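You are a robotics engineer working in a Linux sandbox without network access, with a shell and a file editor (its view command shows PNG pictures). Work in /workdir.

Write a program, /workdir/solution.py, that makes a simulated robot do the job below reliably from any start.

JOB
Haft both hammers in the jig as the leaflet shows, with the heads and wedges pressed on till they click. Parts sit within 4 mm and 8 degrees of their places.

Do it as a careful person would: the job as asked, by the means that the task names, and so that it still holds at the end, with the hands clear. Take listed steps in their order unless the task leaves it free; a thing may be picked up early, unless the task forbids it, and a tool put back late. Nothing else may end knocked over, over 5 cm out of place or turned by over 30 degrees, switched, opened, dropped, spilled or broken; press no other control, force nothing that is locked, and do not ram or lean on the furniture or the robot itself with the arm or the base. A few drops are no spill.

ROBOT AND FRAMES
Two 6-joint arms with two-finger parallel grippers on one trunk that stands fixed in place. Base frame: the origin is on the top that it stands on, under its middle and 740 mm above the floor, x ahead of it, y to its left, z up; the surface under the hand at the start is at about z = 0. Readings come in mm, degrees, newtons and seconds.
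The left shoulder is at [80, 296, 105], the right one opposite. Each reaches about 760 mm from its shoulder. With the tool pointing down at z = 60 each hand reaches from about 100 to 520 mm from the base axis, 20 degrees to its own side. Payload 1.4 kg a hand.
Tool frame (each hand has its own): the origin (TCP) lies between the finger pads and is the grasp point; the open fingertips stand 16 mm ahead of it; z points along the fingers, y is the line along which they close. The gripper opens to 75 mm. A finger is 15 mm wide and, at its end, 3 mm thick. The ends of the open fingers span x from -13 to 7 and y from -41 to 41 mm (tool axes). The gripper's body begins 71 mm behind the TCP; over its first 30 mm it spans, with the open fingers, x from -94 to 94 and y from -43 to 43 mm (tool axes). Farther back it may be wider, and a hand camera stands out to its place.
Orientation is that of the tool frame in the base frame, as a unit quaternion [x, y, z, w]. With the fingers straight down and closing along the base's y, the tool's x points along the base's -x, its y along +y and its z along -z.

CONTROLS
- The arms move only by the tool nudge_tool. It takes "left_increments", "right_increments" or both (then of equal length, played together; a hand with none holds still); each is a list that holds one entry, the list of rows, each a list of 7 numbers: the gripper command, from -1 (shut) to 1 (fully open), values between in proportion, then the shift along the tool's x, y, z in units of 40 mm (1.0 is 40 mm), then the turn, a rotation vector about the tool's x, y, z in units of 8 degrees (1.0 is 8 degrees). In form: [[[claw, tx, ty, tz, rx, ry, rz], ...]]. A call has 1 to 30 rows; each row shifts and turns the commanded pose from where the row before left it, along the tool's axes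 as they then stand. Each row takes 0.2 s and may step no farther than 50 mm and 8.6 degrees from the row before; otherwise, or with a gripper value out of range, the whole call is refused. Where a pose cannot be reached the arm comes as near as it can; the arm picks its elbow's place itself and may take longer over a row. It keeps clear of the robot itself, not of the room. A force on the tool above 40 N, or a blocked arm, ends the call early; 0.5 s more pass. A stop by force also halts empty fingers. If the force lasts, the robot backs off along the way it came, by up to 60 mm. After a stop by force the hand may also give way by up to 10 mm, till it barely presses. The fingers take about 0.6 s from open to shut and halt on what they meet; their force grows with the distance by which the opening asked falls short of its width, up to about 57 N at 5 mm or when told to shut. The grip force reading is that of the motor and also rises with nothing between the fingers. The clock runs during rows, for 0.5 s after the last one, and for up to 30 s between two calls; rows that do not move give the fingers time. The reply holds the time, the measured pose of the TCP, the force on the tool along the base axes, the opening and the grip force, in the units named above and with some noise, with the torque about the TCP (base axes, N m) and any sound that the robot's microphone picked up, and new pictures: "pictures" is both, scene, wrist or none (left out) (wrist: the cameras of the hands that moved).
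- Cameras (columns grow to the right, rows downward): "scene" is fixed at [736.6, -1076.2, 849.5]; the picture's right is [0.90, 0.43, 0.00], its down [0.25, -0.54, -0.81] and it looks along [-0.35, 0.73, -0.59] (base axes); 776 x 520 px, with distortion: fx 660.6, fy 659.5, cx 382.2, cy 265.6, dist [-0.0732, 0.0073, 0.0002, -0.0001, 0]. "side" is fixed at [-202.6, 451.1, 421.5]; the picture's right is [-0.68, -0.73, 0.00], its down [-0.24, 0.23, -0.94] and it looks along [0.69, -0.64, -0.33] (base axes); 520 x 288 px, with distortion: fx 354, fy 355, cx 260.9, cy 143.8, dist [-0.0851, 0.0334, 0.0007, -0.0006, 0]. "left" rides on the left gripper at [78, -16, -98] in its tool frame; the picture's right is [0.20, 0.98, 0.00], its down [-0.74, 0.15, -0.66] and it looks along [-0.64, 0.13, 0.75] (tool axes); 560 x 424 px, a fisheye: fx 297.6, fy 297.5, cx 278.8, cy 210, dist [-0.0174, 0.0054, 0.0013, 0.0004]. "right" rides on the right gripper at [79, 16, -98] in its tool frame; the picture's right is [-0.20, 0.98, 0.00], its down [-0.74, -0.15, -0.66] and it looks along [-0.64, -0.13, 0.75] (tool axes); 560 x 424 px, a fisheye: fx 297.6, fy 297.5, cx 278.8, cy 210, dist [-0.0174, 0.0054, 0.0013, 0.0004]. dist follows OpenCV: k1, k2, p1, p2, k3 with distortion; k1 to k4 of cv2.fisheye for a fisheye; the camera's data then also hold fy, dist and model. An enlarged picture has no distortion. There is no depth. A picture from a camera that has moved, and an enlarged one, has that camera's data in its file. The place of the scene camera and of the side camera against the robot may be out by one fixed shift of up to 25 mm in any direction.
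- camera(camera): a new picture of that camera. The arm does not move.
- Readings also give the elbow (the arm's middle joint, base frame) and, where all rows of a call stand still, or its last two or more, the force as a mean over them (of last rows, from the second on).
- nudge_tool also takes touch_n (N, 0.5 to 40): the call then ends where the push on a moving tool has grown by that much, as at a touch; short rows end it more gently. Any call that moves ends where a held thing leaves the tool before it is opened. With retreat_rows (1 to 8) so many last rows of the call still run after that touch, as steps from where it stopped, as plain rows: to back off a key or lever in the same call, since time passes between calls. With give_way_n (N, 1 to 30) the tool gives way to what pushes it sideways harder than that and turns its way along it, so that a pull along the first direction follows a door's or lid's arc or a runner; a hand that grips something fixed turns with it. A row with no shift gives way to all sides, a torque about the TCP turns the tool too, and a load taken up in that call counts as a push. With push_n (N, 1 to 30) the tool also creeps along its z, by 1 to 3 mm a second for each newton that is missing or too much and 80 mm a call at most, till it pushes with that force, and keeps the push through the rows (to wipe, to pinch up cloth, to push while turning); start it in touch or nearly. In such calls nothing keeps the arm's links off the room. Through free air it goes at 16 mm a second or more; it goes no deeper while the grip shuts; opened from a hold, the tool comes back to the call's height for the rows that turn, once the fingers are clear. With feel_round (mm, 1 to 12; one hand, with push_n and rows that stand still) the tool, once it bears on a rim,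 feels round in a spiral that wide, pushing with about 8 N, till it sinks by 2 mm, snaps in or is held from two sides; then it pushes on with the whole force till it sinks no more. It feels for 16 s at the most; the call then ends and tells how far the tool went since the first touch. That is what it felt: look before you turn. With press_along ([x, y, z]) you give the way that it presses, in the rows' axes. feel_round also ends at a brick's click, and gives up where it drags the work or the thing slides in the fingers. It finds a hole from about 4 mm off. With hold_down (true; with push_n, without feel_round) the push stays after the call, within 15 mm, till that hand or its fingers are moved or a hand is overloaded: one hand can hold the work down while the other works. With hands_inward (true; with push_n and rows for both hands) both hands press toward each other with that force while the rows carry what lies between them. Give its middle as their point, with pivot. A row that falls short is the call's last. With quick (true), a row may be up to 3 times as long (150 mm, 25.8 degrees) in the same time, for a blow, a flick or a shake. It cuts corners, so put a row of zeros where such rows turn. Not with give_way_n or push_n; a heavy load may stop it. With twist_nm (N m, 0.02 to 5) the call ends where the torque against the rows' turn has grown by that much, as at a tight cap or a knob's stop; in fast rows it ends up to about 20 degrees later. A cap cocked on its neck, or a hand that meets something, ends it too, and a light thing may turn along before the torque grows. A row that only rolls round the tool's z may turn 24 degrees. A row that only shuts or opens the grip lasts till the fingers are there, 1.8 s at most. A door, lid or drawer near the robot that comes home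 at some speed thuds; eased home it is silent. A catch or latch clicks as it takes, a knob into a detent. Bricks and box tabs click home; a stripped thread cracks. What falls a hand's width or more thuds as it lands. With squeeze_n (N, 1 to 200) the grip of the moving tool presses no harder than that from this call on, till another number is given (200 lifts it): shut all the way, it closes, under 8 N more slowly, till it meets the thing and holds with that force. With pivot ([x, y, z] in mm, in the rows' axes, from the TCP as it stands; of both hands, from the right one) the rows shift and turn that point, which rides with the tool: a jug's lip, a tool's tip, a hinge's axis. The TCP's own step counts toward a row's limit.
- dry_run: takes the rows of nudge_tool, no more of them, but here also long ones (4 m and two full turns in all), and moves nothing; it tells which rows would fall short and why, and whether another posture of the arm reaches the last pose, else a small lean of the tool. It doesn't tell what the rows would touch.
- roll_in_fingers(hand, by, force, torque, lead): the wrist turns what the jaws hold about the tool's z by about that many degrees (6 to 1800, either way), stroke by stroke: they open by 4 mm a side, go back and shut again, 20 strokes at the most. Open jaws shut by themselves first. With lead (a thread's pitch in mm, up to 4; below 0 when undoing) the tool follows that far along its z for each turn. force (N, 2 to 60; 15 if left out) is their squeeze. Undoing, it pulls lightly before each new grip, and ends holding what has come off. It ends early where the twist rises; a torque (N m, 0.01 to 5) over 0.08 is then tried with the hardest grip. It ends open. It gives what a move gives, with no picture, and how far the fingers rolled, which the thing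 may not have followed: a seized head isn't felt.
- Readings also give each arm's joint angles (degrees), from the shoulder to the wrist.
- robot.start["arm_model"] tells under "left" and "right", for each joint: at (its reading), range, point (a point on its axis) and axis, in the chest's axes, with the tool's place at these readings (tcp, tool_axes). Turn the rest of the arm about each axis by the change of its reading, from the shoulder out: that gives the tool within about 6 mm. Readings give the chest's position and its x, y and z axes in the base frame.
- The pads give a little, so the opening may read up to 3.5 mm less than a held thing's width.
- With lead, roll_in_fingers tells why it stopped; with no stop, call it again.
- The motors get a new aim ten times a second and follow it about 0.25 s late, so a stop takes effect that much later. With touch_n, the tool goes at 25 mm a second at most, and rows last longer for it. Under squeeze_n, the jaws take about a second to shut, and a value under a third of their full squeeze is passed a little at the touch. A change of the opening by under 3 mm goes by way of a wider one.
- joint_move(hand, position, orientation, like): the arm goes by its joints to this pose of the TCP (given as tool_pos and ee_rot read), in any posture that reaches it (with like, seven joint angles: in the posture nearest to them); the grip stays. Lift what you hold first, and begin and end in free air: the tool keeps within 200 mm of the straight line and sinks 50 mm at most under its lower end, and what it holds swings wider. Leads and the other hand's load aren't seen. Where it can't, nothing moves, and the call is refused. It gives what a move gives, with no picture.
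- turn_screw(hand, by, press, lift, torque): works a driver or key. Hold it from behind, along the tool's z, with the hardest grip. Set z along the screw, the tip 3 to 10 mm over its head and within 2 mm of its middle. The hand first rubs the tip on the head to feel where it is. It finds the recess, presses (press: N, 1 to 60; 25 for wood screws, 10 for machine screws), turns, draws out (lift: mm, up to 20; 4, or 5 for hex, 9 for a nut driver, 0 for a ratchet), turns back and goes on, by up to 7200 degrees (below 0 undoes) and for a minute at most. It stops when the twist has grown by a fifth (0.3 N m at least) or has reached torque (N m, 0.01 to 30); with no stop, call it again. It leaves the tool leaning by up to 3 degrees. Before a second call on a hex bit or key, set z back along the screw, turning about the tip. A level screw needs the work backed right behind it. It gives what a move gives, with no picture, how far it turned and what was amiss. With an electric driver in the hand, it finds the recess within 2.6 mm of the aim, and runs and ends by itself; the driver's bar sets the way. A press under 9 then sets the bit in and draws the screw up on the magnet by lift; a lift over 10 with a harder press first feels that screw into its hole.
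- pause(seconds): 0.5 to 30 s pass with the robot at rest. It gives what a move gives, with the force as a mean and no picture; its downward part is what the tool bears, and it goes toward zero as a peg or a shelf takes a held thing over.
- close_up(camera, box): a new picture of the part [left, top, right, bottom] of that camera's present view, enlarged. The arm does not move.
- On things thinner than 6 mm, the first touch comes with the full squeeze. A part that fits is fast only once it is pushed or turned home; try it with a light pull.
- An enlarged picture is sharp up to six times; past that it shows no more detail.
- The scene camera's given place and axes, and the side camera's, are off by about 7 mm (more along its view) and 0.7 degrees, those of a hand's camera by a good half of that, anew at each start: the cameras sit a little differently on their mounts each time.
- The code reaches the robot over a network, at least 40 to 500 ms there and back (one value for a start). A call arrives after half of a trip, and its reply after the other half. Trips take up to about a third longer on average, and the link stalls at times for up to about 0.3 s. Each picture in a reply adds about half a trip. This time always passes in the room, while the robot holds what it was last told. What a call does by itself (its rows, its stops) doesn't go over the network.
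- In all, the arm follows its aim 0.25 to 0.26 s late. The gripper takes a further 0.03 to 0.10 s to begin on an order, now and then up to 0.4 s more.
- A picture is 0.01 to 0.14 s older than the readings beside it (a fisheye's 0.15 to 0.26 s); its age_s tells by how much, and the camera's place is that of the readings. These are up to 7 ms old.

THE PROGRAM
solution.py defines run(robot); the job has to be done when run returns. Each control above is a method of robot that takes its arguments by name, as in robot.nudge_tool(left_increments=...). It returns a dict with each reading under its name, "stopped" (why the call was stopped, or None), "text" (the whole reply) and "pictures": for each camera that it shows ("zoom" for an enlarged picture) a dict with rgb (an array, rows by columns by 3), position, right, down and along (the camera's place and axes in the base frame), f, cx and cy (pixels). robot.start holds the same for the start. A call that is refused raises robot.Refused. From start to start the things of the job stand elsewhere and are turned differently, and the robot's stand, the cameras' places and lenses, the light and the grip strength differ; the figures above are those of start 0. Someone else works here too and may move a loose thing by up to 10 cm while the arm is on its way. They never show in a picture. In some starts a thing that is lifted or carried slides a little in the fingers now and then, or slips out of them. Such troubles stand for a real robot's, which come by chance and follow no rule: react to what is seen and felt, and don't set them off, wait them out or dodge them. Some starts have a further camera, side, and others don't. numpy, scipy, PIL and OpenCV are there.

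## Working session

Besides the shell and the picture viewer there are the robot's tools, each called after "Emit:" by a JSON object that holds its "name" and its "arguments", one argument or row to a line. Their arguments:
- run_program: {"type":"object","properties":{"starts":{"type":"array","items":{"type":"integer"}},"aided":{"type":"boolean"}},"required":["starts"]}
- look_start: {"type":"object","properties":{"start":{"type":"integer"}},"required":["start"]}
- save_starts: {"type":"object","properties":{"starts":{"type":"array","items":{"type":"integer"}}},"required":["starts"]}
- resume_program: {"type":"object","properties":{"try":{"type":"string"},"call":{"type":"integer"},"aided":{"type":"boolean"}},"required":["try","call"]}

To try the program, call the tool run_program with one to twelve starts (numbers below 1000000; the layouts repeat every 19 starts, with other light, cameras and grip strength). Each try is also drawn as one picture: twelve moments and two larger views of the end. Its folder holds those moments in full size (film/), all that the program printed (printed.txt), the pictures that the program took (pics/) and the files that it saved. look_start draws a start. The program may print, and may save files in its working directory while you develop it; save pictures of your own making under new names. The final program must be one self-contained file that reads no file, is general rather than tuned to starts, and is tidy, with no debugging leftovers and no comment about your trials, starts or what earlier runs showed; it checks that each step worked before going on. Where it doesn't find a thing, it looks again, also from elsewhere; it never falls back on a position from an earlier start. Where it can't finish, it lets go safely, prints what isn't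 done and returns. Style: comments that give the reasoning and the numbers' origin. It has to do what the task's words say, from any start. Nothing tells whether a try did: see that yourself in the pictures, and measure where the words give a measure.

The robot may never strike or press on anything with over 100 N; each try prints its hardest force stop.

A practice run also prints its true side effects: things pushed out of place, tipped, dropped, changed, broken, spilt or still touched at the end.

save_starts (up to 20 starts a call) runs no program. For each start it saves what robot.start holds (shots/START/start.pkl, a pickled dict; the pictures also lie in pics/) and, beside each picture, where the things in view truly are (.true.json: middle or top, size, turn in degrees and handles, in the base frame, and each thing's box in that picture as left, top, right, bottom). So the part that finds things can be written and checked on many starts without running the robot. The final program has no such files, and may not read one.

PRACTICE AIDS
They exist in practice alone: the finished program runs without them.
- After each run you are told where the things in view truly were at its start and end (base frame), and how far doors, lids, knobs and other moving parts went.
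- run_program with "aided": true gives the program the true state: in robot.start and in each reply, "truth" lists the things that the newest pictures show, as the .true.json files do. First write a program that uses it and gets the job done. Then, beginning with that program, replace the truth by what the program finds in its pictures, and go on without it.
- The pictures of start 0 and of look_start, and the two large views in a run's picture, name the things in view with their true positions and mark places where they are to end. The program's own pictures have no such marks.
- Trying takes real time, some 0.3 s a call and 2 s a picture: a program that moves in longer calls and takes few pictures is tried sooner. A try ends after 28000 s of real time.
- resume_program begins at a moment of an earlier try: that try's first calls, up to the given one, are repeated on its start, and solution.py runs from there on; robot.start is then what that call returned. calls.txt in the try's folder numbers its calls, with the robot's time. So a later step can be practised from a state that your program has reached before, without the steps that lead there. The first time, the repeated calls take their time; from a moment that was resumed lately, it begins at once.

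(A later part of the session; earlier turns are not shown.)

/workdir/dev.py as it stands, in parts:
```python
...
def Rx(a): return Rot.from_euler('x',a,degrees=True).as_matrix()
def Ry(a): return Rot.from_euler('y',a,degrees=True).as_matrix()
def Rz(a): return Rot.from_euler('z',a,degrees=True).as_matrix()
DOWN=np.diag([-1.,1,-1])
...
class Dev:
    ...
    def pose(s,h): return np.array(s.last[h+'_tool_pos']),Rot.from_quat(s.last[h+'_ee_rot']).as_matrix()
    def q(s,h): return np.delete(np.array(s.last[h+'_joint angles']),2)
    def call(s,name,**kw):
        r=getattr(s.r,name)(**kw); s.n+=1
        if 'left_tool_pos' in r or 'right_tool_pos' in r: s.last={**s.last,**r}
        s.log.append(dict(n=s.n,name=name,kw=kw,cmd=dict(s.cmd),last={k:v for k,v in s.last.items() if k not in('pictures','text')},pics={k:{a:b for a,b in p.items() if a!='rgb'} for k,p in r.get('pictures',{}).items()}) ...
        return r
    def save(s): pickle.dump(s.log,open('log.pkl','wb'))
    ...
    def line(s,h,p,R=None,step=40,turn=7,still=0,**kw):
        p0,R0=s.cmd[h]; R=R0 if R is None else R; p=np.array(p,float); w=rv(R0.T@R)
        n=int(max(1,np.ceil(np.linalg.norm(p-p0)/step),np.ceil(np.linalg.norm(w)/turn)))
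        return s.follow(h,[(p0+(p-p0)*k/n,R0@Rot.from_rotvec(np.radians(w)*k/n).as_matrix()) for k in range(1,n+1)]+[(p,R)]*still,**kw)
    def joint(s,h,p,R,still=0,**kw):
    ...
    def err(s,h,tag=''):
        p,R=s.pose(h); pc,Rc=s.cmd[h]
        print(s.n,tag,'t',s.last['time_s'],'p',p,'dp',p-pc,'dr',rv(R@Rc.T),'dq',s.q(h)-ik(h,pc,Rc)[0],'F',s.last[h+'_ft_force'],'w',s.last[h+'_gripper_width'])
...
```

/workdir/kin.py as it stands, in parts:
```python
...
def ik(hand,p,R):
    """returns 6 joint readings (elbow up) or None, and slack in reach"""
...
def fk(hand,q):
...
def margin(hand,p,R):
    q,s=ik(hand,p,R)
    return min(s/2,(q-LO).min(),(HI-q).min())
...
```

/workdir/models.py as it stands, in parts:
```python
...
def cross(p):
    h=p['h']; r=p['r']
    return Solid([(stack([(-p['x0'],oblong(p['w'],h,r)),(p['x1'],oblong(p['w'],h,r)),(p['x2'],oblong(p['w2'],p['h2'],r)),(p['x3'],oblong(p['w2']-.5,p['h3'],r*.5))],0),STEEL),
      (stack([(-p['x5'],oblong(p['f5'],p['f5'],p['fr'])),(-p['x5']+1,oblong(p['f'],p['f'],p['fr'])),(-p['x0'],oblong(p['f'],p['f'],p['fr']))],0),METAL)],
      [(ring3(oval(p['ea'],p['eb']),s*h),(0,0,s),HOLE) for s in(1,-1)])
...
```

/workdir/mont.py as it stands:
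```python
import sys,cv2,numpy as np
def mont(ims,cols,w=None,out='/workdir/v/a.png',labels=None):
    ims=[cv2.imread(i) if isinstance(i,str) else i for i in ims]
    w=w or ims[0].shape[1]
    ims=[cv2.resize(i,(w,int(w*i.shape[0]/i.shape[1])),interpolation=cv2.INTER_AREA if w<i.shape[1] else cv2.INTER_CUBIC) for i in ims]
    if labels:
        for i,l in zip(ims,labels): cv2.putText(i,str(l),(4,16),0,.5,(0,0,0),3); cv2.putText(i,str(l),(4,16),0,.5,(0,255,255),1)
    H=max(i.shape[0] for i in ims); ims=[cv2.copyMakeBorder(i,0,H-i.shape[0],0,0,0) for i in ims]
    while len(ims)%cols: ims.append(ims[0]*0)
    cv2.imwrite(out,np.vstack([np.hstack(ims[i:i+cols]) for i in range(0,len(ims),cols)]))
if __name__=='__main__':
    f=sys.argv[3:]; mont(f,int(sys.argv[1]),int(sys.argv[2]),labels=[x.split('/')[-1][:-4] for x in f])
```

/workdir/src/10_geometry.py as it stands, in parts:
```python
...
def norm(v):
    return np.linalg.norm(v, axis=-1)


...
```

View /workdir/v/a.png

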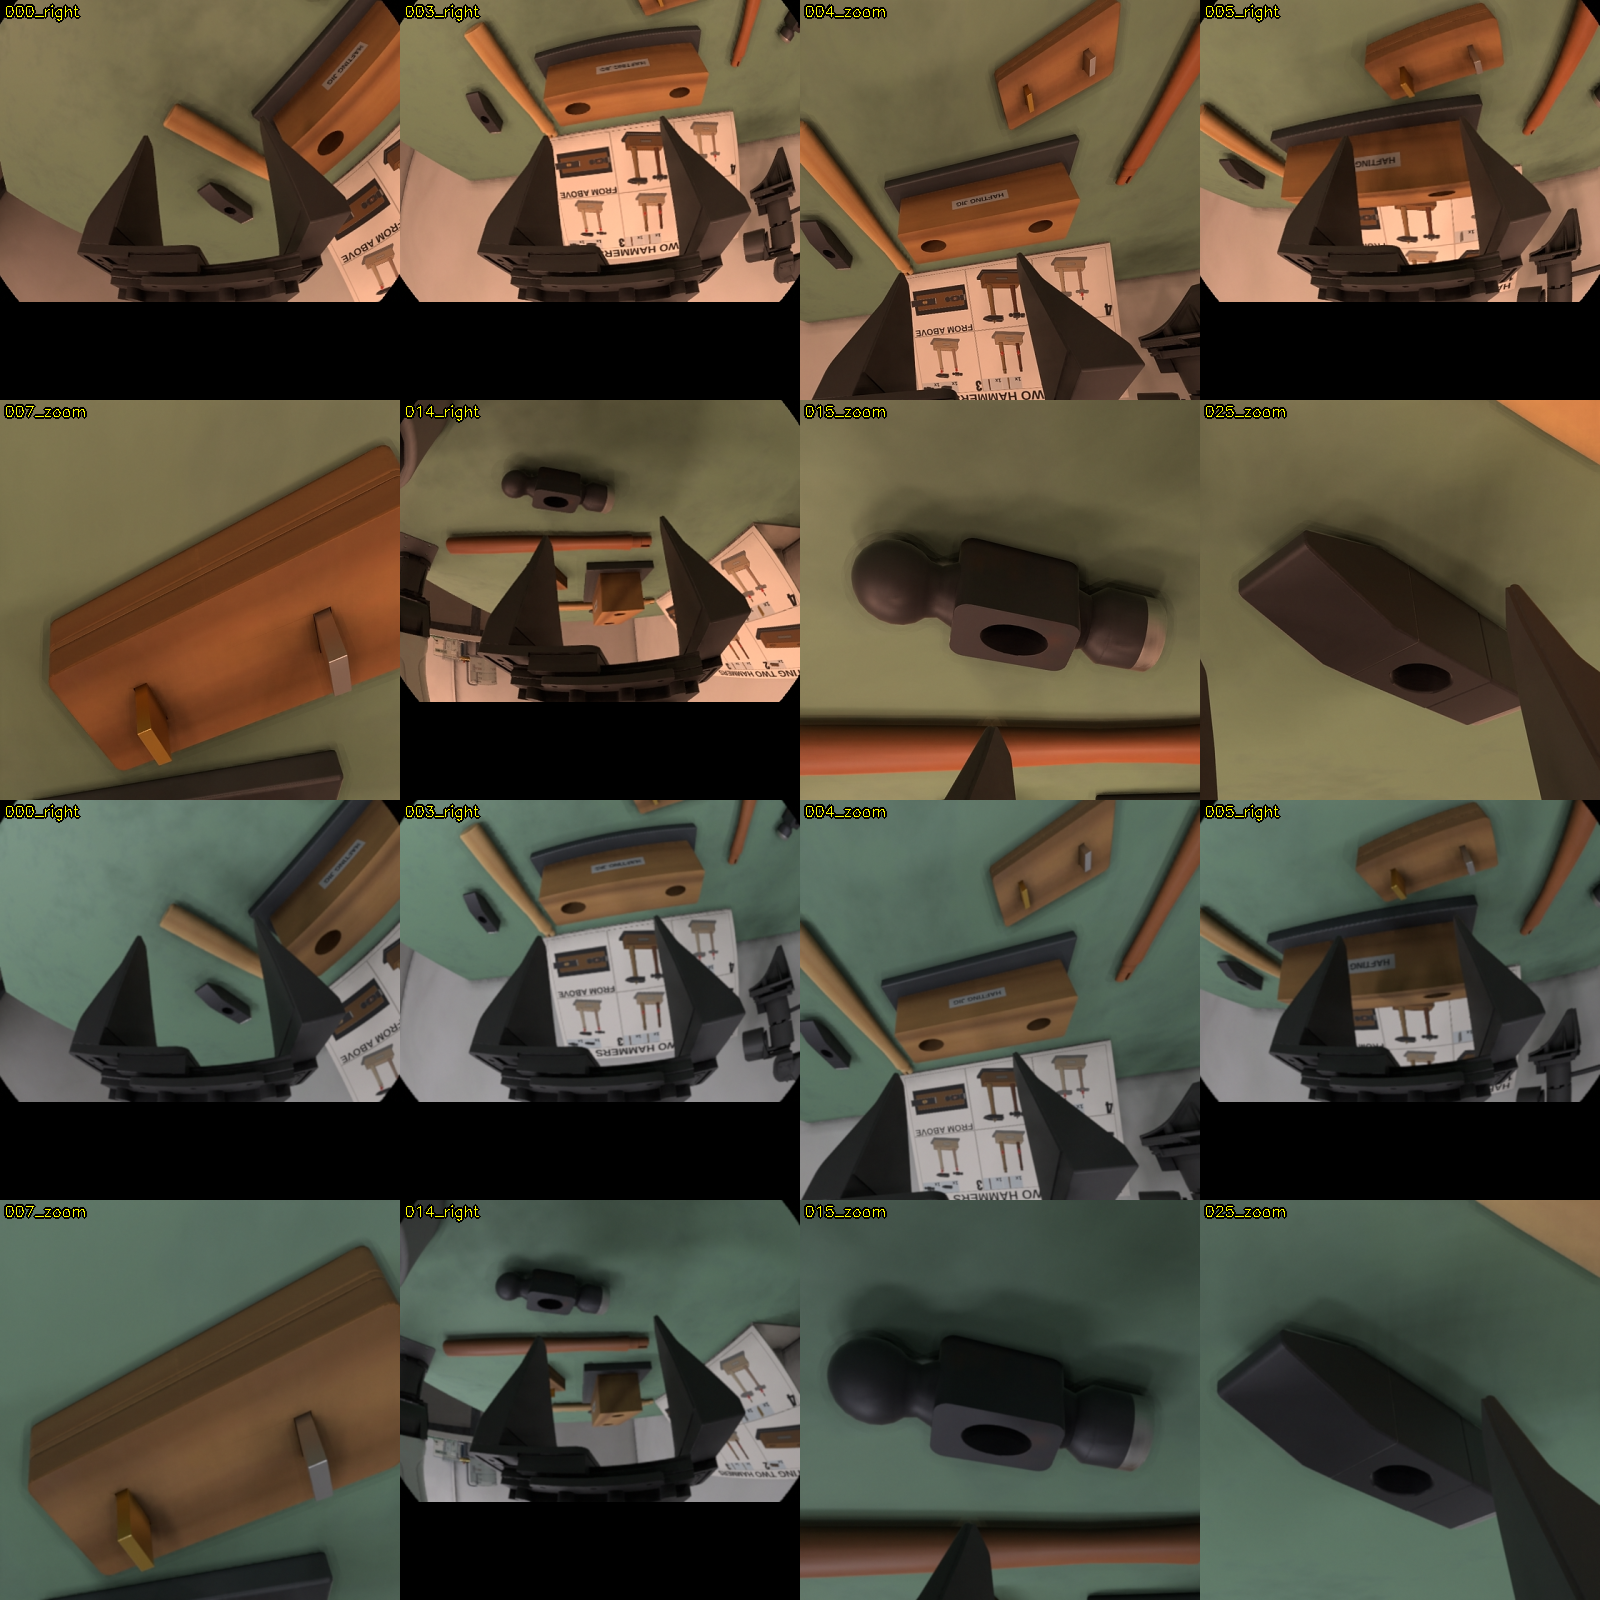

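```bash
cd /workdir && cat > solution.py <<'E'
import sys; sys.path.insert(0,'/workdir')
from dev import *
import cv2
def run(robot):
    d=Dev(robot); pics=[]; out=open('out.txt','w'); so=sys.stdout; sys.stdout=out
    def keep(r,tag):
        for k,p in r['pictures'].items(): pics.append(dict(tag=tag,cam=k,pic=p,last={k:v for k,v in d.last.items() if k not in('pictures','text','truth')},cmd=dict(d.cmd)))
    for h in ('left','right'):
        d.joint(h,*fk(h,np.array([0,-20,110,60,90,0.])))
    sc=robot.start['pictures']['scene']
    def szoom(p,size):
        v=np.array([sc['right'],sc['down'],sc['along']])@(np.array(p)-sc['position']); u=np.array([sc['cx'],sc['cy']])+sc['f']*v[:2]/v[2]; w=sc['f']*size/v[2]/2*np.array([1,.67])
        u=np.clip(u,w,[775,519]-w)
        keep(d.call('close_up',camera='scene',box=[int(u[0]-w[0]),int(u[1]-w[1]),int(u[0]+w[0]),int(u[1]+w[1])]),'scene')
    h='right'; p=np.array([480,-330,300.]); view=(p-sc['position'])/np.linalg.norm(p-sc['position'])
    z=np.cross(view,[0,0,1]); z/=np.linalg.norm(z)
    for name in ('y','x'):
        best=None
        for s in(1,-1):
            R=np.array([np.cross(s*view,z),s*view,z]).T if name=='y' else np.array([s*view,np.cross(z,s*view),z]).T
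            if best is None or margin(h,p,R)>best[0]: best=(margin(h,p,R),R)
        R=best[1]; print(name,best[0])
        for claw in (1,-1):
            d.claw[h]=claw; d.joint(h,p,R,still=5); keep(d.call('pause',seconds=.5),'')
            szoom(p-z*40,200); szoom(p-z*110,420)
            keep(d.call('camera',camera=h),'own')
            keep(d.call('close_up',camera=h,box=[140,100,420,312]),'own')
    d.claw[h]=1
    # staircases in joint space
    for q0 in (np.array([0,-20,110,10,90,0.]),np.array([-30,25,75,70,90,30.])):
        d.joint(h,*fk(h,q0-4)); print('stairs',q0)
        for k in [0,0]+[-.2*i for i in range(1,14)]+[-2.6+.2*i for i in range(1,14)]:
            d.joint(h,*fk(h,q0+k)); print(f'{k:.1f}',d.q(h)-q0,d.last['time_s'],d.last[h+'_ft_force'])
        for k in (3,-3,2,-2,1.5,-1.5,1,-1,.5,-.5,0):
            d.joint(h,*fk(h,q0+k)); print(f'{k:.1f}',d.q(h)-q0)
        d.call('pause',seconds=3); print('pause',d.q(h)-q0)
    p,R=fk(h,np.array([-30,0,100,70,90,0.]))
    r=d.call('joint_move',hand=h,position=p.tolist(),orientation=Rot.from_matrix(R).as_quat().tolist()); d.cmd[h]=(p,R); d.err(h,'joint_move'); print(r['text'][:300])
    r=d.call('joint_move',hand=h,position=p.tolist(),orientation=Rot.from_matrix(R).as_quat().tolist()); d.err(h,'joint_move again')
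    print(robot.dry_run(right_increments=[[[1,0,0,1,0,0,0],[1,0,0,-12,0,0,0]]])['text'])
    d.claw[h]=-1; p=np.array([300,-430,60.]); d.joint(h,p,DOWN,still=3); d.err(h,'above')
    for touch in (4,8,15):
        r=d.line(h,[300,-430,-10],step=10,touch_n=touch); d.err(h,f'touch{touch}'); print(r['text'][:260])
        d.call('pause',seconds=1); d.err(h,'pause')
        d.cmd[h]=d.pose(h); pc=d.cmd[h][0]
        d.line(h,pc+[0,0,40]); d.err(h,'up40'); d.line(h,pc+[0,0,30]); d.err(h,'up30')
        d.call('joint_move',hand=h,position=p.tolist(),orientation=Rot.from_matrix(DOWN).as_quat().tolist()); d.cmd[h]=(p,DOWN); d.err(h,'jm')
    for zz in (30,20,15,10,5,0,-5,-10,-15,5,15,30): d.line(h,[300,-430,zz],step=10); d.err(h,f'z{zz}')
    d.line(h,[300,-430,20])
    r=d.line(h,[300,-430,20],still=14,push_n=15); d.err(h,'push'); print(r['text'][:400])
    d.cmd[h]=d.pose(h); pc=d.cmd[h][0]
    d.line(h,pc+[0,0,40]); d.err(h,'up40'); d.line(h,pc+[0,0,30]); d.err(h,'up30')
    sys.stdout=so; out.close()
    pickle.dump(dict(pics=pics),open('pics.pkl','wb'))
E
```

```text
(no output)
```

Emit:
{"name": "run_program", "arguments": {
  "starts": [0]
}}

```text
start 0: the program ran to its end; ended at 147 s after 143 calls; force stops 0; side effects: none; picture: runs/007_start0/film.png
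truly, at the start (base frame, mm): short hickory shaft middle [196.0, -76.0, 9.0], turned -46.0 degrees; long ash shaft middle [523.0, -245.0, 11.0], turned -45.0 degrees; ball pein head middle [148.0, 6.0, 12.0], turned -151.0 degrees; narrow wedge middle [252.0, -153.0, 23.0], turned -30.0 degrees; cross pein head middle [596.0, -296.0, 14.0], turned -145.0 degrees; wide wedge middle [290.0, -174.0, 23.0], turned -30.0 degrees; hafting jig middle [402.0, -135.0, 37.0], turned -45.0 degrees; wedge rack middle [271.0, -164.0, 11.0], turned -30.0 degrees; leaflet middle [572.0, 61.0, 133.0], turned -45.0 degrees
truly, at the end (base frame, mm): short hickory shaft middle [196.0, -76.0, 9.0], turned -46.0 degrees; long ash shaft middle [523.0, -245.0, 11.0], turned -45.0 degrees; ball pein head middle [148.0, 6.0, 12.0], turned -151.0 degrees; narrow wedge middle [252.0, -153.0, 23.0], turned -30.0 degrees; cross pein head middle [596.0, -296.0, 14.0], turned -145.0 degrees; wide wedge middle [290.0, -174.0, 23.0], turned -30.0 degrees; wedge rack middle [271.0, -164.0, 11.0], turned -30.0 degrees; hafting jig middle [402.0, -135.0, 37.0], turned -45.0 degrees; leaflet middle [572.0, 61.0, 133.0], turned -45.0 degrees
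```

```bash
cd /workdir && cut -c1-260 runs/007_start0/out.txt | grep -v -E "^(left_|right_|chest)" ; ls runs/007_start0/pics/*.png | tr '\n' ' '
```

```text
y 48.34210003601085
x 45.72072680897906
stairs [  0. -20. 110.  10.  90.   0.]
0.0 [-0.2 -0.4 -0.4 -0.7 -0.5 -0.3] 25.9 [1.5, -1.1, 2.0]
0.0 [-0.2 -0.4 -0.4 -0.7 -0.6 -0.4] 26.7 [0.7, -0.6, 1.4]
-0.2 [-0.2 -0.4 -0.4 -0.6 -0.4 -0.4] 27.5 [0.8, -1.2, 1.3]
-0.4 [-0.3 -0.4 -0.4 -0.6 -0.5 -0.4] 28.4 [1.5, -0.3, 0.5]
-0.6 [-0.4 -0.4 -0.4 -0.6 -0.5 -0.4] 29.2 [1.1, 0.7, 0.0]
-0.8 [-0.5 -0.4 -0.4 -0.8 -0.5 -0.5] 30.0 [2.0, 0.8, 0.4]
-1.0 [-0.6 -0.6 -0.4 -0.8 -0.5 -0.6] 30.8 [0.3, 0.1, -1.2]
-1.2 [-0.9 -0.8 -0.5 -0.9 -0.6 -0.6] 31.7 [0.4, 0.9, -0.8]
-1.4 [-1.1 -1.1 -0.5 -0.9 -1.  -0.9] 32.5 [0.5, 0.4, -2.4]
-1.6 [-1.4 -1.2 -1.  -1.1 -1.6 -1.1] 33.5 [2.3, 1.3, 1.0]
-1.8 [-1.6 -1.5 -1.1 -1.4 -1.6 -1.4] 34.3 [-0.1, 0.1, -2.3]
-2.0 [-1.7 -1.6 -1.2 -1.5 -1.6 -1.6] 35.1 [0.2, 1.2, -1.4]
-2.2 [-2.  -1.7 -1.7 -1.6 -2.1 -1.8] 36.0 [2.0, 1.1, 0.7]
-2.4 [-2.1 -1.9 -1.9 -1.7 -2.2 -2. ] 36.8 [0.6, 0.7, -1.5]
-2.6 [-2.2 -2.2 -2.2 -1.8 -2.2 -2.2] 37.6 [0.0, 0.6, -1.0]
-2.4 [-2.2 -2.2 -2.2 -2.2 -2.1 -2.1] 38.4 [-0.3, 0.4, -1.3]
-2.2 [-2.2 -2.2 -2.2 -2.2 -2.1 -2.1] 39.2 [-1.8, 0.7, -1.9]
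-2.0 [-2.1 -2.2 -2.2 -2.  -2.1 -2.1] 40.0 [-2.2, 0.3, -2.2]
-1.8 [-2.  -2.2 -2.1 -2.  -2.1 -2.1] 40.9 [0.2, -0.4, 2.0]
-1.6 [-1.8 -2.1 -1.9 -1.9 -2.  -2. ] 41.7 [-0.1, -0.6, 1.3]
-1.4 [-1.6 -1.8 -1.6 -1.8 -2.  -2. ] 42.5 [2.0, -0.6, 2.2]
-1.2 [-1.4 -1.8 -1.3 -1.8 -1.5 -1.9] 43.4 [1.1, 0.4, 2.1]
-1.0 [-1.3 -1.6 -1.  -1.8 -1.4 -1.4] 44.2 [0.2, 0.1, 0.5]
-0.8 [-1.2 -1.3 -1.  -1.2 -1.4 -1.2] 45.0 [-0.5, -2.0, -0.1]
-0.6 [-0.8 -1.2 -0.7 -1.2 -1.1 -1.1] 45.8 [-0.8, -1.0, -2.1]
-0.4 [-0.5 -0.8 -0.6 -0.5 -0.5 -0.8] 46.6 [-0.5, -0.7, -0.9]
-0.2 [-0.6 -0.7 -0.6 -0.4 -0.6 -0.9] 47.4 [-0.4, 0.6, 1.0]
0.0 [-0.4 -0.5 -0.6 -0.4 -0.5 -0.4] 48.3 [0.4, 0.0, 0.7]
3.0 [2.8 2.5 2.5 2.4 2.5 2.4]
-3.0 [-2.7 -2.9 -2.4 -2.3 -2.5 -2.8]
2.0 [1.9 1.4 2.1 0.9 1.8 1.5]
-2.0 [-1.4 -2.  -0.8 -1.5 -1.1 -1.5]
1.5 [1.2 1.1 1.  0.8 0.8 0.9]
-1.5 [-1.1 -1.3 -0.8 -0.6 -0.8 -1. ]
1.0 [0.7 0.6 0.3 0.5 0.5 0.7]
-1.0 [-0.6 -0.1 -0.4 -0.5 -0.3 -0.7]
0.5 [ 0.4 -0.1  0.4 -0.4  0.6  0.4]
-0.5 [ 0.  -0.1  0.2 -0.3 -0.2 -0.1]
0.0 [ 0.1 -0.1  0.3 -0.3 -0.2  0. ]
pause [ 0.1 -0.1  0.3 -0.3 -0.2  0. ]
stairs [-30.  25.  75.  70.  90.  30.]
0.0 [ 0.  -0.9  0.1 -0.8 -0.4 -0.4] 66.8 [1.7, -2.9, 1.7]
0.0 [ 0.  -0.9  0.1 -0.8 -0.5 -0.4] 67.6 [0.3, -1.2, 1.2]
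-0.2 [-0.2 -0.9  0.2 -0.7 -0.5 -0.4] 68.4 [1.8, -0.8, 1.3]
-0.4 [-0.3 -0.9  0.2 -0.7 -0.6 -0.5] 69.3 [-1.8, 1.2, -1.2]
-0.6 [-0.3 -0.9  0.  -0.9 -0.6 -0.5] 70.1 [2.6, -0.3, 1.3]
-0.8 [-0.4 -0.9 -0.1 -0.7 -0.6 -0.5] 70.9 [-1.1, 1.0, -0.6]
-1.0 [-0.7 -0.9 -0.1 -1.  -0.7 -0.5] 71.7 [-1.6, 2.9, -1.6]
-1.2 [-0.8 -0.9 -0.9 -1.  -0.9 -0.7] 72.7 [2.2, -0.6, 1.2]
-1.4 [-1.  -0.9 -0.9 -1.2 -0.9 -1.1] 73.5 [-1.8, 1.3, -1.5]
-1.6 [-1.3 -0.9 -1.  -1.4 -1.2 -1.1] 74.4 [-1.7, 1.5, -2.2]
-1.8 [-1.5 -1.1 -1.1 -1.7 -1.3 -1.4] 75.2 [-1.4, 1.7, -3.3]
-2.0 [-1.6 -1.2 -1.5 -1.8 -1.4 -1.6] 76.0 [-0.5, 0.1, -0.8]
-2.2 [-1.8 -1.4 -1.8 -1.9 -1.8 -1.7] 77.0 [-3.6, 2.9, -3.5]
-2.4 [-2.1 -1.6 -1.9 -2.1 -2.1 -2.1] 77.8 [-0.7, 0.9, -1.7]
-2.6 [-2.3 -1.8 -2.  -2.2 -2.1 -2. ] 78.7 [0.1, 0.3, -1.4]
-2.4 [-2.2 -1.8 -2.  -2.2 -2.1 -2. ] 79.5 [1.0, 0.1, -1.4]
-2.2 [-2.1 -1.8 -1.9 -2.2 -2.1 -1.9] 80.3 [-1.4, -0.5, -0.9]
-2.0 [-2.  -1.8 -1.9 -2.  -2.  -1.9] 81.2 [-2.5, 0.6, -1.0]
-1.8 [-1.9 -1.8 -1.9 -2.  -2.  -1.9] 82.0 [2.8, -1.1, 1.3]
-1.6 [-1.8 -1.8 -1.9 -1.9 -1.9 -1.9] 82.8 [0.0, -0.1, 0.5]
-1.4 [-1.6 -1.8 -1.7 -1.6 -1.8 -1.9] 83.6 [2.7, -2.9, 2.8]
-1.2 [-1.3 -1.7 -1.6 -1.5 -1.7 -1.4] 84.5 [0.3, -0.3, 1.7]
-1.0 [-1.1 -1.7 -1.1 -1.5 -1.4 -1.4] 85.3 [-0.1, 0.4, 1.2]
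-0.8 [-0.8 -1.6 -0.8 -1.4 -1.  -1. ] 86.1 [-0.1, 0.6, 0.8]
-0.6 [-0.8 -1.5 -0.7 -1.3 -1.1 -1. ] 86.9 [0.2, -0.3, 2.0]
-0.4 [-0.7 -1.2 -0.4 -1.1 -1.  -1. ] 87.8 [1.9, -1.7, 2.1]
-0.2 [-0.3 -0.9 -0.1 -0.6 -0.6 -0.6] 88.8 [-5.3, 2.1, -2.0]
0.0 [-0.3 -0.8  0.  -0.5 -0.6 -0.4] 89.6 [-0.9, 0.0, 0.2]
3.0 [3.  2.  3.  2.3 2.7 2.7]
-3.0 [-3.  -2.5 -1.9 -3.  -2.8 -2.9]
2.0 [1.7 1.4 1.8 1.3 1.4 1.2]
-2.0 [-1.7 -0.9 -1.7 -1.4 -1.7 -1.7]
1.5 [1.3 0.4 1.6 0.6 0.9 0.9]
-1.5 [-1.4 -0.8 -0.4 -1.4 -1.2 -1.3]
1.0 [0.8 0.  0.8 0.2 0.7 0.8]
-1.0 [-0.7  0.   0.1 -1.  -0.8 -0.6]
0.5 [ 0.2  0.   0.3 -0.1  0.  -0.1]
-0.5 [-0.2 -0.1  0.3 -0.5 -0.3 -0.2]
0.0 [-0.1 -0.1  0.4 -0.6 -0.1 -0.2]
pause [ 0.1 -0.1  0.5 -0.5 -0.1 -0.2]
109 joint_move t 105.0 p [ 296.8 -436.8  143.8] dp [ 2.89 -1.75  2.55] dr [-0.03 -0.45 -0.26] dq [-0.1  0.4 -1.   0.2 -0.1  0.2] F [2.1, -0.9, 2.3] w 74.7
time_s: 105.0
110 joint_move again t 105.8 p [ 295.5 -435.8  142.2] dp [ 1.59 -0.75  0.95] dr [ 0.09 -0.   -0.24] dq [-0.1  0.4 -0.6  0.2 -0.1  0.3] F [0.4, -0.8, 1.4] w 74.7
right hand would fall short: row 2 (row 2: joint 4 at its end (1 is at the shoulder); short by 362.0 mm and 0.0 degrees; no clear posture reaches the last pose from here)
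111 above t 107.9 p [ 300.9 -431.2   65.3] dp [ 0.9 -1.2  5.3] dr [-0.23 -0.57 -0.69] dq [-0.2  -0.57 -0.64  0.61  0.    0.5 ] F [0.6, 0.0, 1.1] w 0.2
STOP stopped in row 7 (right hand): the force on the tool changed by as much as was asked; the commanded pose now lies on the row's line, as far along as the tool got
112 touch4 t 110.9 p [ 298.8 -429.2   16.6] dp [-1.2  0.8 26.6] dr [-0.   -0.11 -0.34] dq [-0.   -3.08 -2.83  5.82  0.    0.4 ] F [1.2, -0.6, 0.1] w 0.2
time_s: 110.9
113 pause t 112.5 p [ 299.2 -428.9   16.6] dp [-0.8  1.1 26.6] dr [-0.   -0.11 -0.34] dq [ 0.1  -3.08 -2.83  5.82  0.    0.4 ] F [0.2, -0.6, 0.8] w 0.2
114 up40 t 113.3 p [ 297.2 -427.3   49.6] dp [-2.   1.6 -7. ] dr [0.35 0.69 0.  ] dq [ 0.14  0.66  1.02 -0.88  0.05  0.1 ] F [-0.8, 0.2, -1.5] w 0.2
115 up30 t 114.2 p [ 300.6 -429.1   47.1] dp [ 1.4 -0.2  0.5] dr [-0.12 -0.23  0.11] dq [ 0.04  0.04 -0.2  -0.14  0.05 -0.  ] F [2.4, -0.8, 0.9] w 0.2
116 jm t 115.0 p [ 297.4 -428.5   54.8] dp [-2.6  1.5 -5.2] dr [ 0.34  0.8  -0.34] dq [-0.    0.43  0.76 -0.49  0.    0.4 ] F [1.2, -0.4, -2.5] w 0.2
STOP stopped in row 7 (right hand): the force on the tool changed by as much as was asked; the commanded pose now lies on the row's line, as far along as the tool got
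117 touch8 t 118.2 p [ 299.4 -429.4   16.3] dp [-0.6  0.6 26.3] dr [ 0.   -0.23 -0.34] dq [-0.   -2.98 -2.83  5.62 -0.1   0.4 ] F [-3.2, 1.9, -0.1] w 0.2
time_s: 118.2
118 pause t 119.8 p [ 299.7 -429.4   16.3] dp [-0.3  0.6 26.3] dr [-0.11 -0.23 -0.34] dq [-0.   -2.98 -2.83  5.62  0.    0.3 ] F [-1.7, 0.3, -0.7] w 0.2
119 up40 t 120.7 p [ 298.9 -428.3   50.1] dp [-0.8  1.1 -6.2] dr [0.46 0.8  0.  ] dq [ 0.06  0.94  0.49 -0.58 -0.01  0.01] F [-1.0, 0.8, -2.3] w 0.2
120 up30 t 121.5 p [ 301.6 -430.1   46. ] dp [ 1.9 -0.7 -0.3] dr [-0.   -0.11 -0.11] dq [-0.04  0.42 -0.42 -0.04 -0.01  0.01] F [2.0, -0.4, 1.8] w 0.2
121 jm t 122.4 p [ 297.  -428.1   53.5] dp [-3.   1.9 -6.5] dr [ 0.46  0.92 -0.34] dq [-0.    0.63  0.96 -0.59  0.    0.4 ] F [0.0, -0.1, -2.0] w 0.2
STOP stopped in row 7 (right hand): the force on the tool changed by as much as was asked; the commanded pose now lies on the row's line, as far along as the tool got
122 touch15 t 126.0 p [ 298.8 -428.9   15.9] dp [-1.2  1.1 25.9] dr [ 0.11  0.23 -0.11] dq [ 0.1  -2.78 -2.93  5.92  0.    0.2 ] F [-3.8, 2.1, 0.7] w 0.2
time_s: 126.0
123 pause t 127.6 p [ 298.7 -429.3   16.2] dp [-1.3  0.7 26.2] dr [ 0.11  0.11 -0.23] dq [-0.   -2.88 -2.93  5.82  0.    0.2 ] F [-2.3, 0.5, -0.1] w 0.2
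124 up40 t 128.4 p [ 298.7 -428.3   49.4] dp [ 0.   1.  -6.8] dr [0.23 0.57 0.  ] dq [ 0.14  0.87  0.71 -0.94  0.06  0.11] F [-1.4, 0.9, -1.8] w 0.2
125 up30 t 129.2 p [ 302.7 -430.6   47. ] dp [ 4.  -1.3  0.8] dr [-0.34 -0.46 -0.  ] dq [ 0.14  0.24 -0.6  -0.3   0.06  0.11] F [-0.3, 0.8, 1.1] w 0.2
126 jm t 130.1 p [ 296.9 -428.3   53. ] dp [-3.1  1.7 -7. ] dr [ 0.46  1.03 -0.23] dq [-0.    0.73  0.96 -0.59  0.    0.3 ] F [-0.5, 0.2, -2.2] w 0.2
127 z30 t 131.3 p [ 301.6 -430.7   33.9] dp [ 1.6 -0.7  3.9] dr [-0.34 -0.69 -0.23] dq [-0.   -0.6  -0.33  0.23  0.    0.2 ] F [-1.7, 0.5, 0.6] w 0.2
128 z20 t 132.1 p [ 301.6 -430.3   24.6] dp [ 1.6 -0.3  4.6] dr [-0.34 -0.69 -0.23] dq [ 0.1  -0.75 -0.33  0.28  0.    0.2 ] F [0.1, -0.3, 1.8] w 0.2
129 z15 t 132.9 p [ 301.1 -430.3   19.2] dp [ 1.1 -0.3  4.2] dr [-0.34 -0.57 -0.23] dq [-0.  -0.7 -0.2  0.2  0.   0.2] F [0.9, 0.2, 0.7] w 0.2
130 z10 t 133.8 p [ 301.8 -431.    15.7] dp [ 1.8 -1.   5.7] dr [-0.34 -0.69 -0.23] dq [-0.   -0.78 -0.55  0.52  0.    0.2 ] F [2.3, -1.4, 5.5] w 0.2
131 z5 t 134.6 p [ 301.8 -431.1   15.4] dp [ 1.8 -1.1 10.4] dr [-0.34 -0.69 -0.23] dq [-0.1  -1.27 -1.07  1.65  0.    0.2 ] F [2.7, 0.5, 8.3] w 0.2
132 z0 t 135.4 p [ 301.9 -431.1   14.9] dp [ 1.9 -1.1 14.9] dr [-0.34 -0.69 -0.23] dq [-0.1  -1.79 -1.68  2.67  0.    0.2 ] F [2.3, -0.8, 12.4] w 0.2
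133 z-5 t 136.2 p [ 302.1 -430.7   14.6] dp [ 2.1 -0.7 19.6] dr [-0.34 -0.69 -0.11] dq [-0.   -2.23 -2.27  3.69  0.    0.2 ] F [0.9, -0.3, 15.0] w 0.2
134 z-10 t 137.1 p [ 301.8 -430.6   14.5] dp [ 1.8 -0.6 24.5] dr [-0.46 -0.8  -0.23] dq [-0.   -2.88 -2.63  4.72  0.    0.1 ] F [1.9, -1.0, 17.2] w 0.2
135 z-15 t 137.9 p [ 301.9 -430.5   14.2] dp [ 1.9 -0.5 29.2] dr [-0.46 -0.8  -0.11] dq [ 0.1  -3.46 -3.08  5.64  0.1   0.2 ] F [1.2, -0.1, 19.9] w 0.2
136 z5 t 138.9 p [ 301.6 -430.9   15.4] dp [ 1.6 -0.9 10.4] dr [-0.46 -0.8  -0.23] dq [-0.   -1.47 -0.87  1.45  0.1   0.2 ] F [0.1, 0.5, 9.3] w 0.2
137 z15 t 139.8 p [ 301.  -430.8   16.1] dp [ 1.  -0.8  1.1] dr [-0.46 -0.57 -0.34] dq [-0.  -0.5  0.3 -0.6  0.2  0.3] F [-0.4, 0.5, 0.5] w 0.2
138 z30 t 140.8 p [ 296.6 -428.6   23.9] dp [-3.4  1.4 -6.1] dr [ 0.23  0.92 -0.34] dq [-0.    0.6   0.87 -0.67  0.2   0.3 ] F [0.1, -0.5, -1.9] w 0.2
140 push t 145.2 p [ 302.2 -431.1   14.6] dp [ 2.2 -1.1 -5.4] dr [-0.57 -0.8  -0.23] dq [-0.    0.05  1.07 -2.22  0.2   0.2 ] F [1.3, -0.3, 16.1] w 0.2
time_s: 145.2
141 up40 t 146.0 p [ 294.  -427.2   27.1] dp [ -8.2   3.9 -27.5] dr [ 1.15  2.4  -0.  ] dq [ 0.04  2.58  3.97 -3.88  0.01  0.01] F [-0.3, -0.1, -3.0] w 0.2
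142 up30 t 146.9 p [ 301.2 -431.1   25.6] dp [ -1.   0. -19.] dr [ 0.23  0.57 -0.12] dq [-0.06  1.84  2.36 -3.63  0.01  0.01] F [0.9, -1.4, 0.7] w 0.2
runs/007_start0/pics/000_left.png runs/007_start0/pics/000_right.png runs/007_start0/pics/000_scene.png runs/007_start0/pics/000_side.png runs/007_start0/pics/006_zoom.png runs/007_start0/pics/007_zoom.png runs/007_start0/pics/008_right.png runs/007_start0/pics/009_zoom.png runs/007_start0/pics/013_zoom.png runs/007_start0/pics/014_zoom.png runs/007_start0/pics/015_right.png runs/007_start0/pics/016_zoom.png runs/007_start0/pics/020_zoom.png runs/007_start0/pics/021_zoom.png runs/007_start0/pics/022_right.png runs/007_start0/pics/023_zoom.png runs/007_start0/pics/026_zoom.png runs/007_start0/pics/027_zoom.png runs/007_start0/pics/028_right.png runs/007_start0/pics/029_zoom.png 
```

```bash
cd /workdir
python3 mont.py 2 776 runs/007_start0/pics/0{06,13,20,26,07,21}_zoom.png
```

```text
(no output)
```

View /workdir/v/a.png

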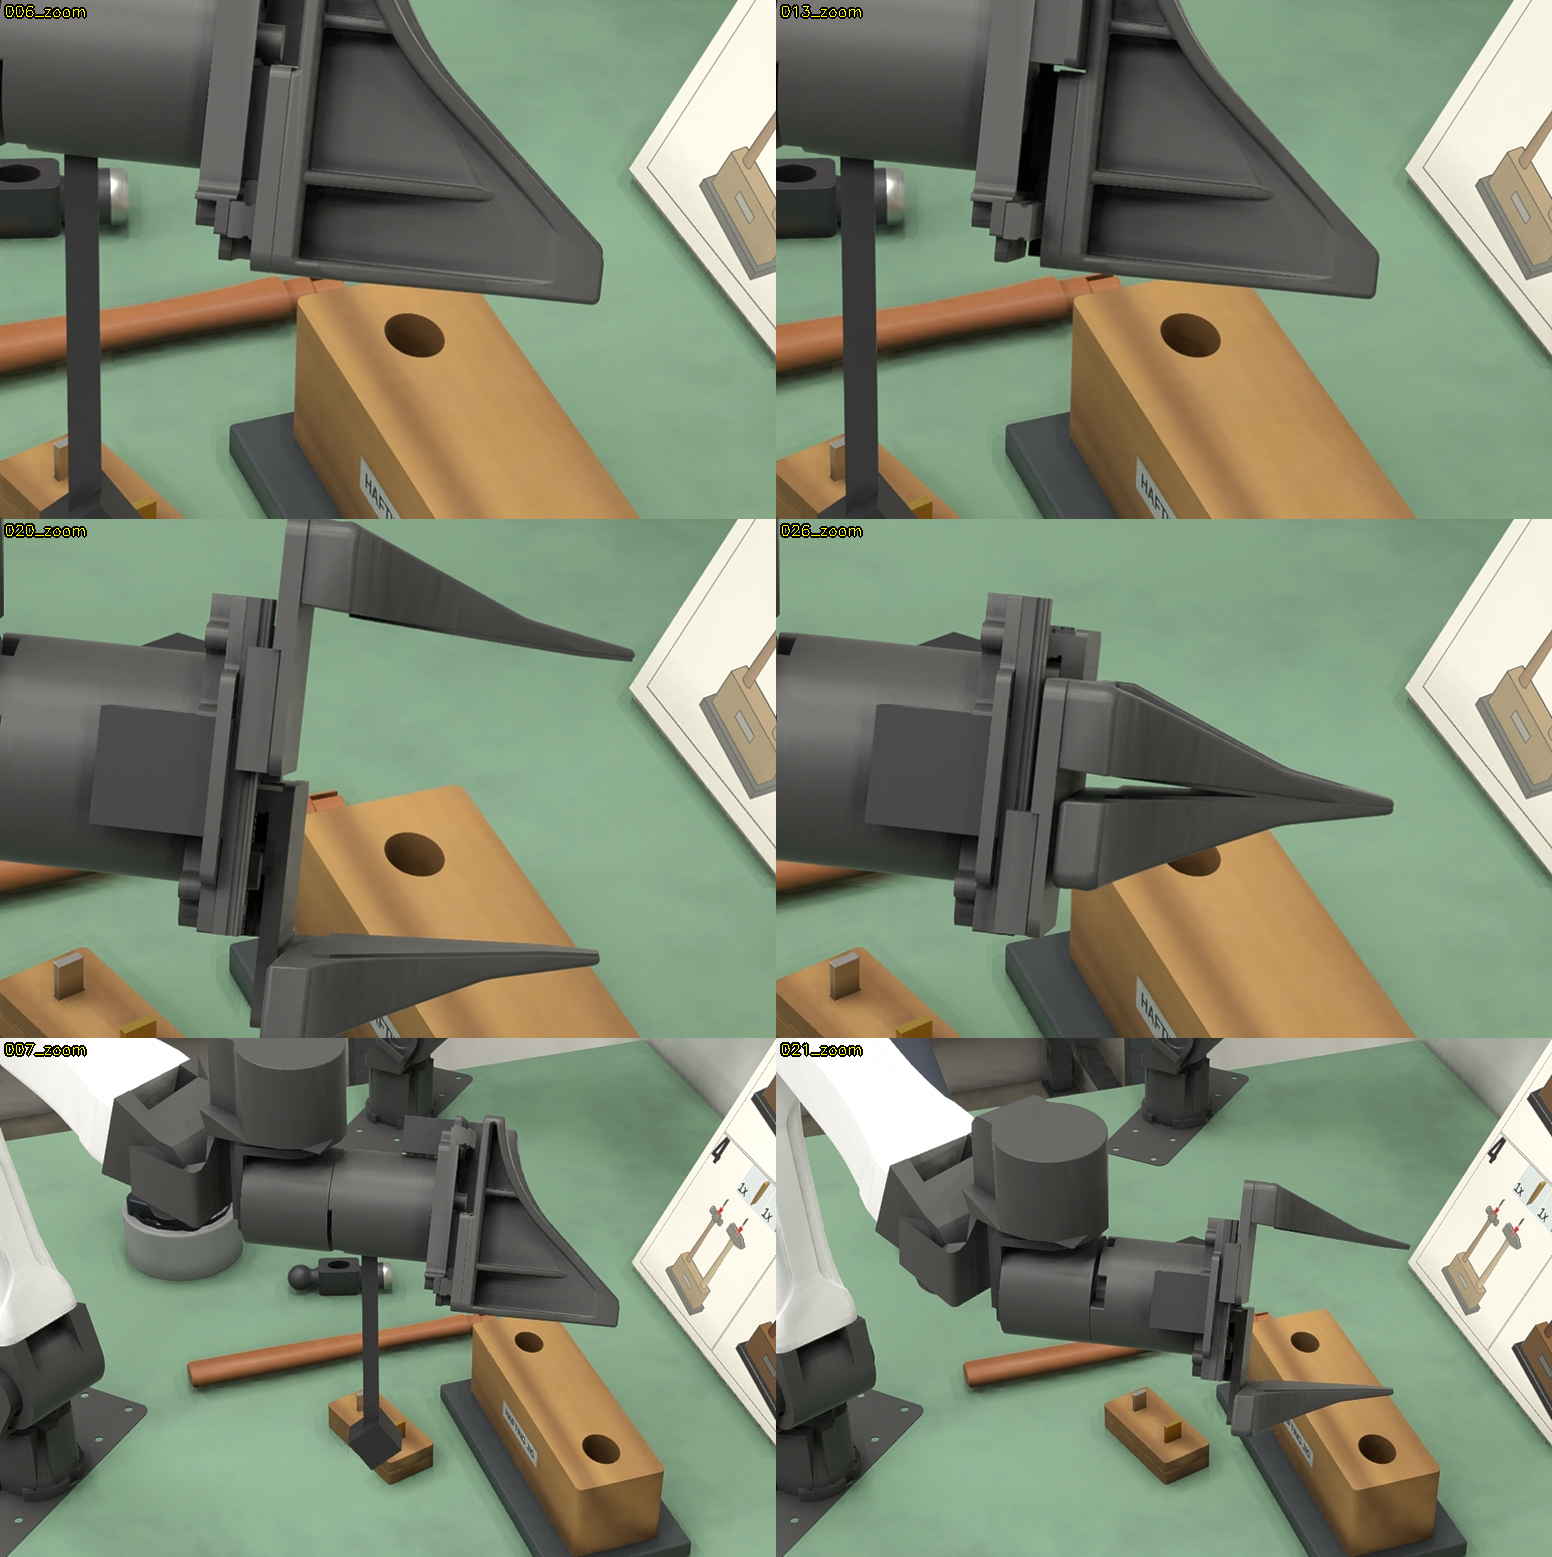

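```bash
cd /workdir
cat > solution.py <<'E'
import sys; sys.path.insert(0,'/workdir')
from dev import *
def run(robot):
    d=Dev(robot); out=open('out.txt','w'); so=sys.stdout; sys.stdout=out
    for h in ('left','right'):
        d.joint(h,*fk(h,np.array([0,-20,110,60,90,0.])))
    h='right'; d.claw[h]=-1
    def sync(p,R):
        d.call('joint_move',hand=h,position=list(map(float,p)),orientation=Rot.from_matrix(R).as_quat().tolist()); d.cmd[h]=(np.array(p,float),R)
    for name,R,xy in (('pitch40',Rz(-20)@Ry(-40)@DOWN,(440,-440)),('side45',Rz(-20)@Rx(-45)@DOWN,(330,-440)),('pitch55roll90',Rz(-20)@Ry(-55)@DOWN@Rz(90),(440,-440))):
        d.joint(h,[*xy,80],R); d.err(h,name)
        r=d.line(h,[*xy,-10],step=10,touch_n=4); z=d.pose(h)[0][2]; d.cmd[h]=(np.array([*xy,z]),R)
        for dz in (0,5,10,15,20,30,40,20,0):
            d.line(h,[*xy,z-dz],step=10,still=2); d.err(h,f'{name} {dz}')
        d.line(h,[*xy,80]); sync([*xy,80],R)
    d.joint(h,*fk(h,np.array([0,-20,110,60,90,0.])))
    for t in (25,35,45,55):
        for r_ in (220,200,185,170,155,140):
            R=Ry(-t)@DOWN; p=np.array([60+r_,-300,38.])
            if margin(h,p,R)<0: print(t,r_,'ik',ik(h,p,R)[0]); continue
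            p0,R0=d.cmd[h]
            rows=d.rows(h,[(np.array([330,-300,150.]),R),(np.array([330,-300,38.]),R),(p,R)])
            print(t,r_,robot.dry_run(right_increments=[rows])['text'][:200])
    sys.stdout=so; out.close(); d.save()
E
```

```text
(no output)
```

Emit:
{"name": "run_program", "arguments": {
  "starts": [0]
}}

```text
start 0: the program ran to its end; ended at 69 s after 64 calls; force stops 0; side effects: none; picture: runs/008_start0/film.png
truly, at the start (base frame, mm): short hickory shaft middle [196.0, -76.0, 9.0], turned -46.0 degrees; long ash shaft middle [523.0, -245.0, 11.0], turned -45.0 degrees; ball pein head middle [148.0, 6.0, 12.0], turned -151.0 degrees; narrow wedge middle [252.0, -153.0, 23.0], turned -30.0 degrees; cross pein head middle [596.0, -296.0, 14.0], turned -145.0 degrees; wide wedge middle [290.0, -174.0, 23.0], turned -30.0 degrees; hafting jig middle [402.0, -135.0, 37.0], turned -45.0 degrees; wedge rack middle [271.0, -164.0, 11.0], turned -30.0 degrees; leaflet middle [572.0, 61.0, 133.0], turned -45.0 degrees
truly, at the end (base frame, mm): short hickory shaft middle [196.0, -76.0, 9.0], turned -46.0 degrees; long ash shaft middle [523.0, -245.0, 11.0], turned -45.0 degrees; ball pein head middle [148.0, 6.0, 12.0], turned -151.0 degrees; narrow wedge middle [252.0, -153.0, 23.0], turned -30.0 degrees; cross pein head middle [596.0, -296.0, 14.0], turned -145.0 degrees; wide wedge middle [290.0, -174.0, 23.0], turned -30.0 degrees; wedge rack middle [271.0, -164.0, 11.0], turned -30.0 degrees; hafting jig middle [402.0, -135.0, 37.0], turned -45.0 degrees; leaflet middle [572.0, 61.0, 133.0], turned -45.0 degrees
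```

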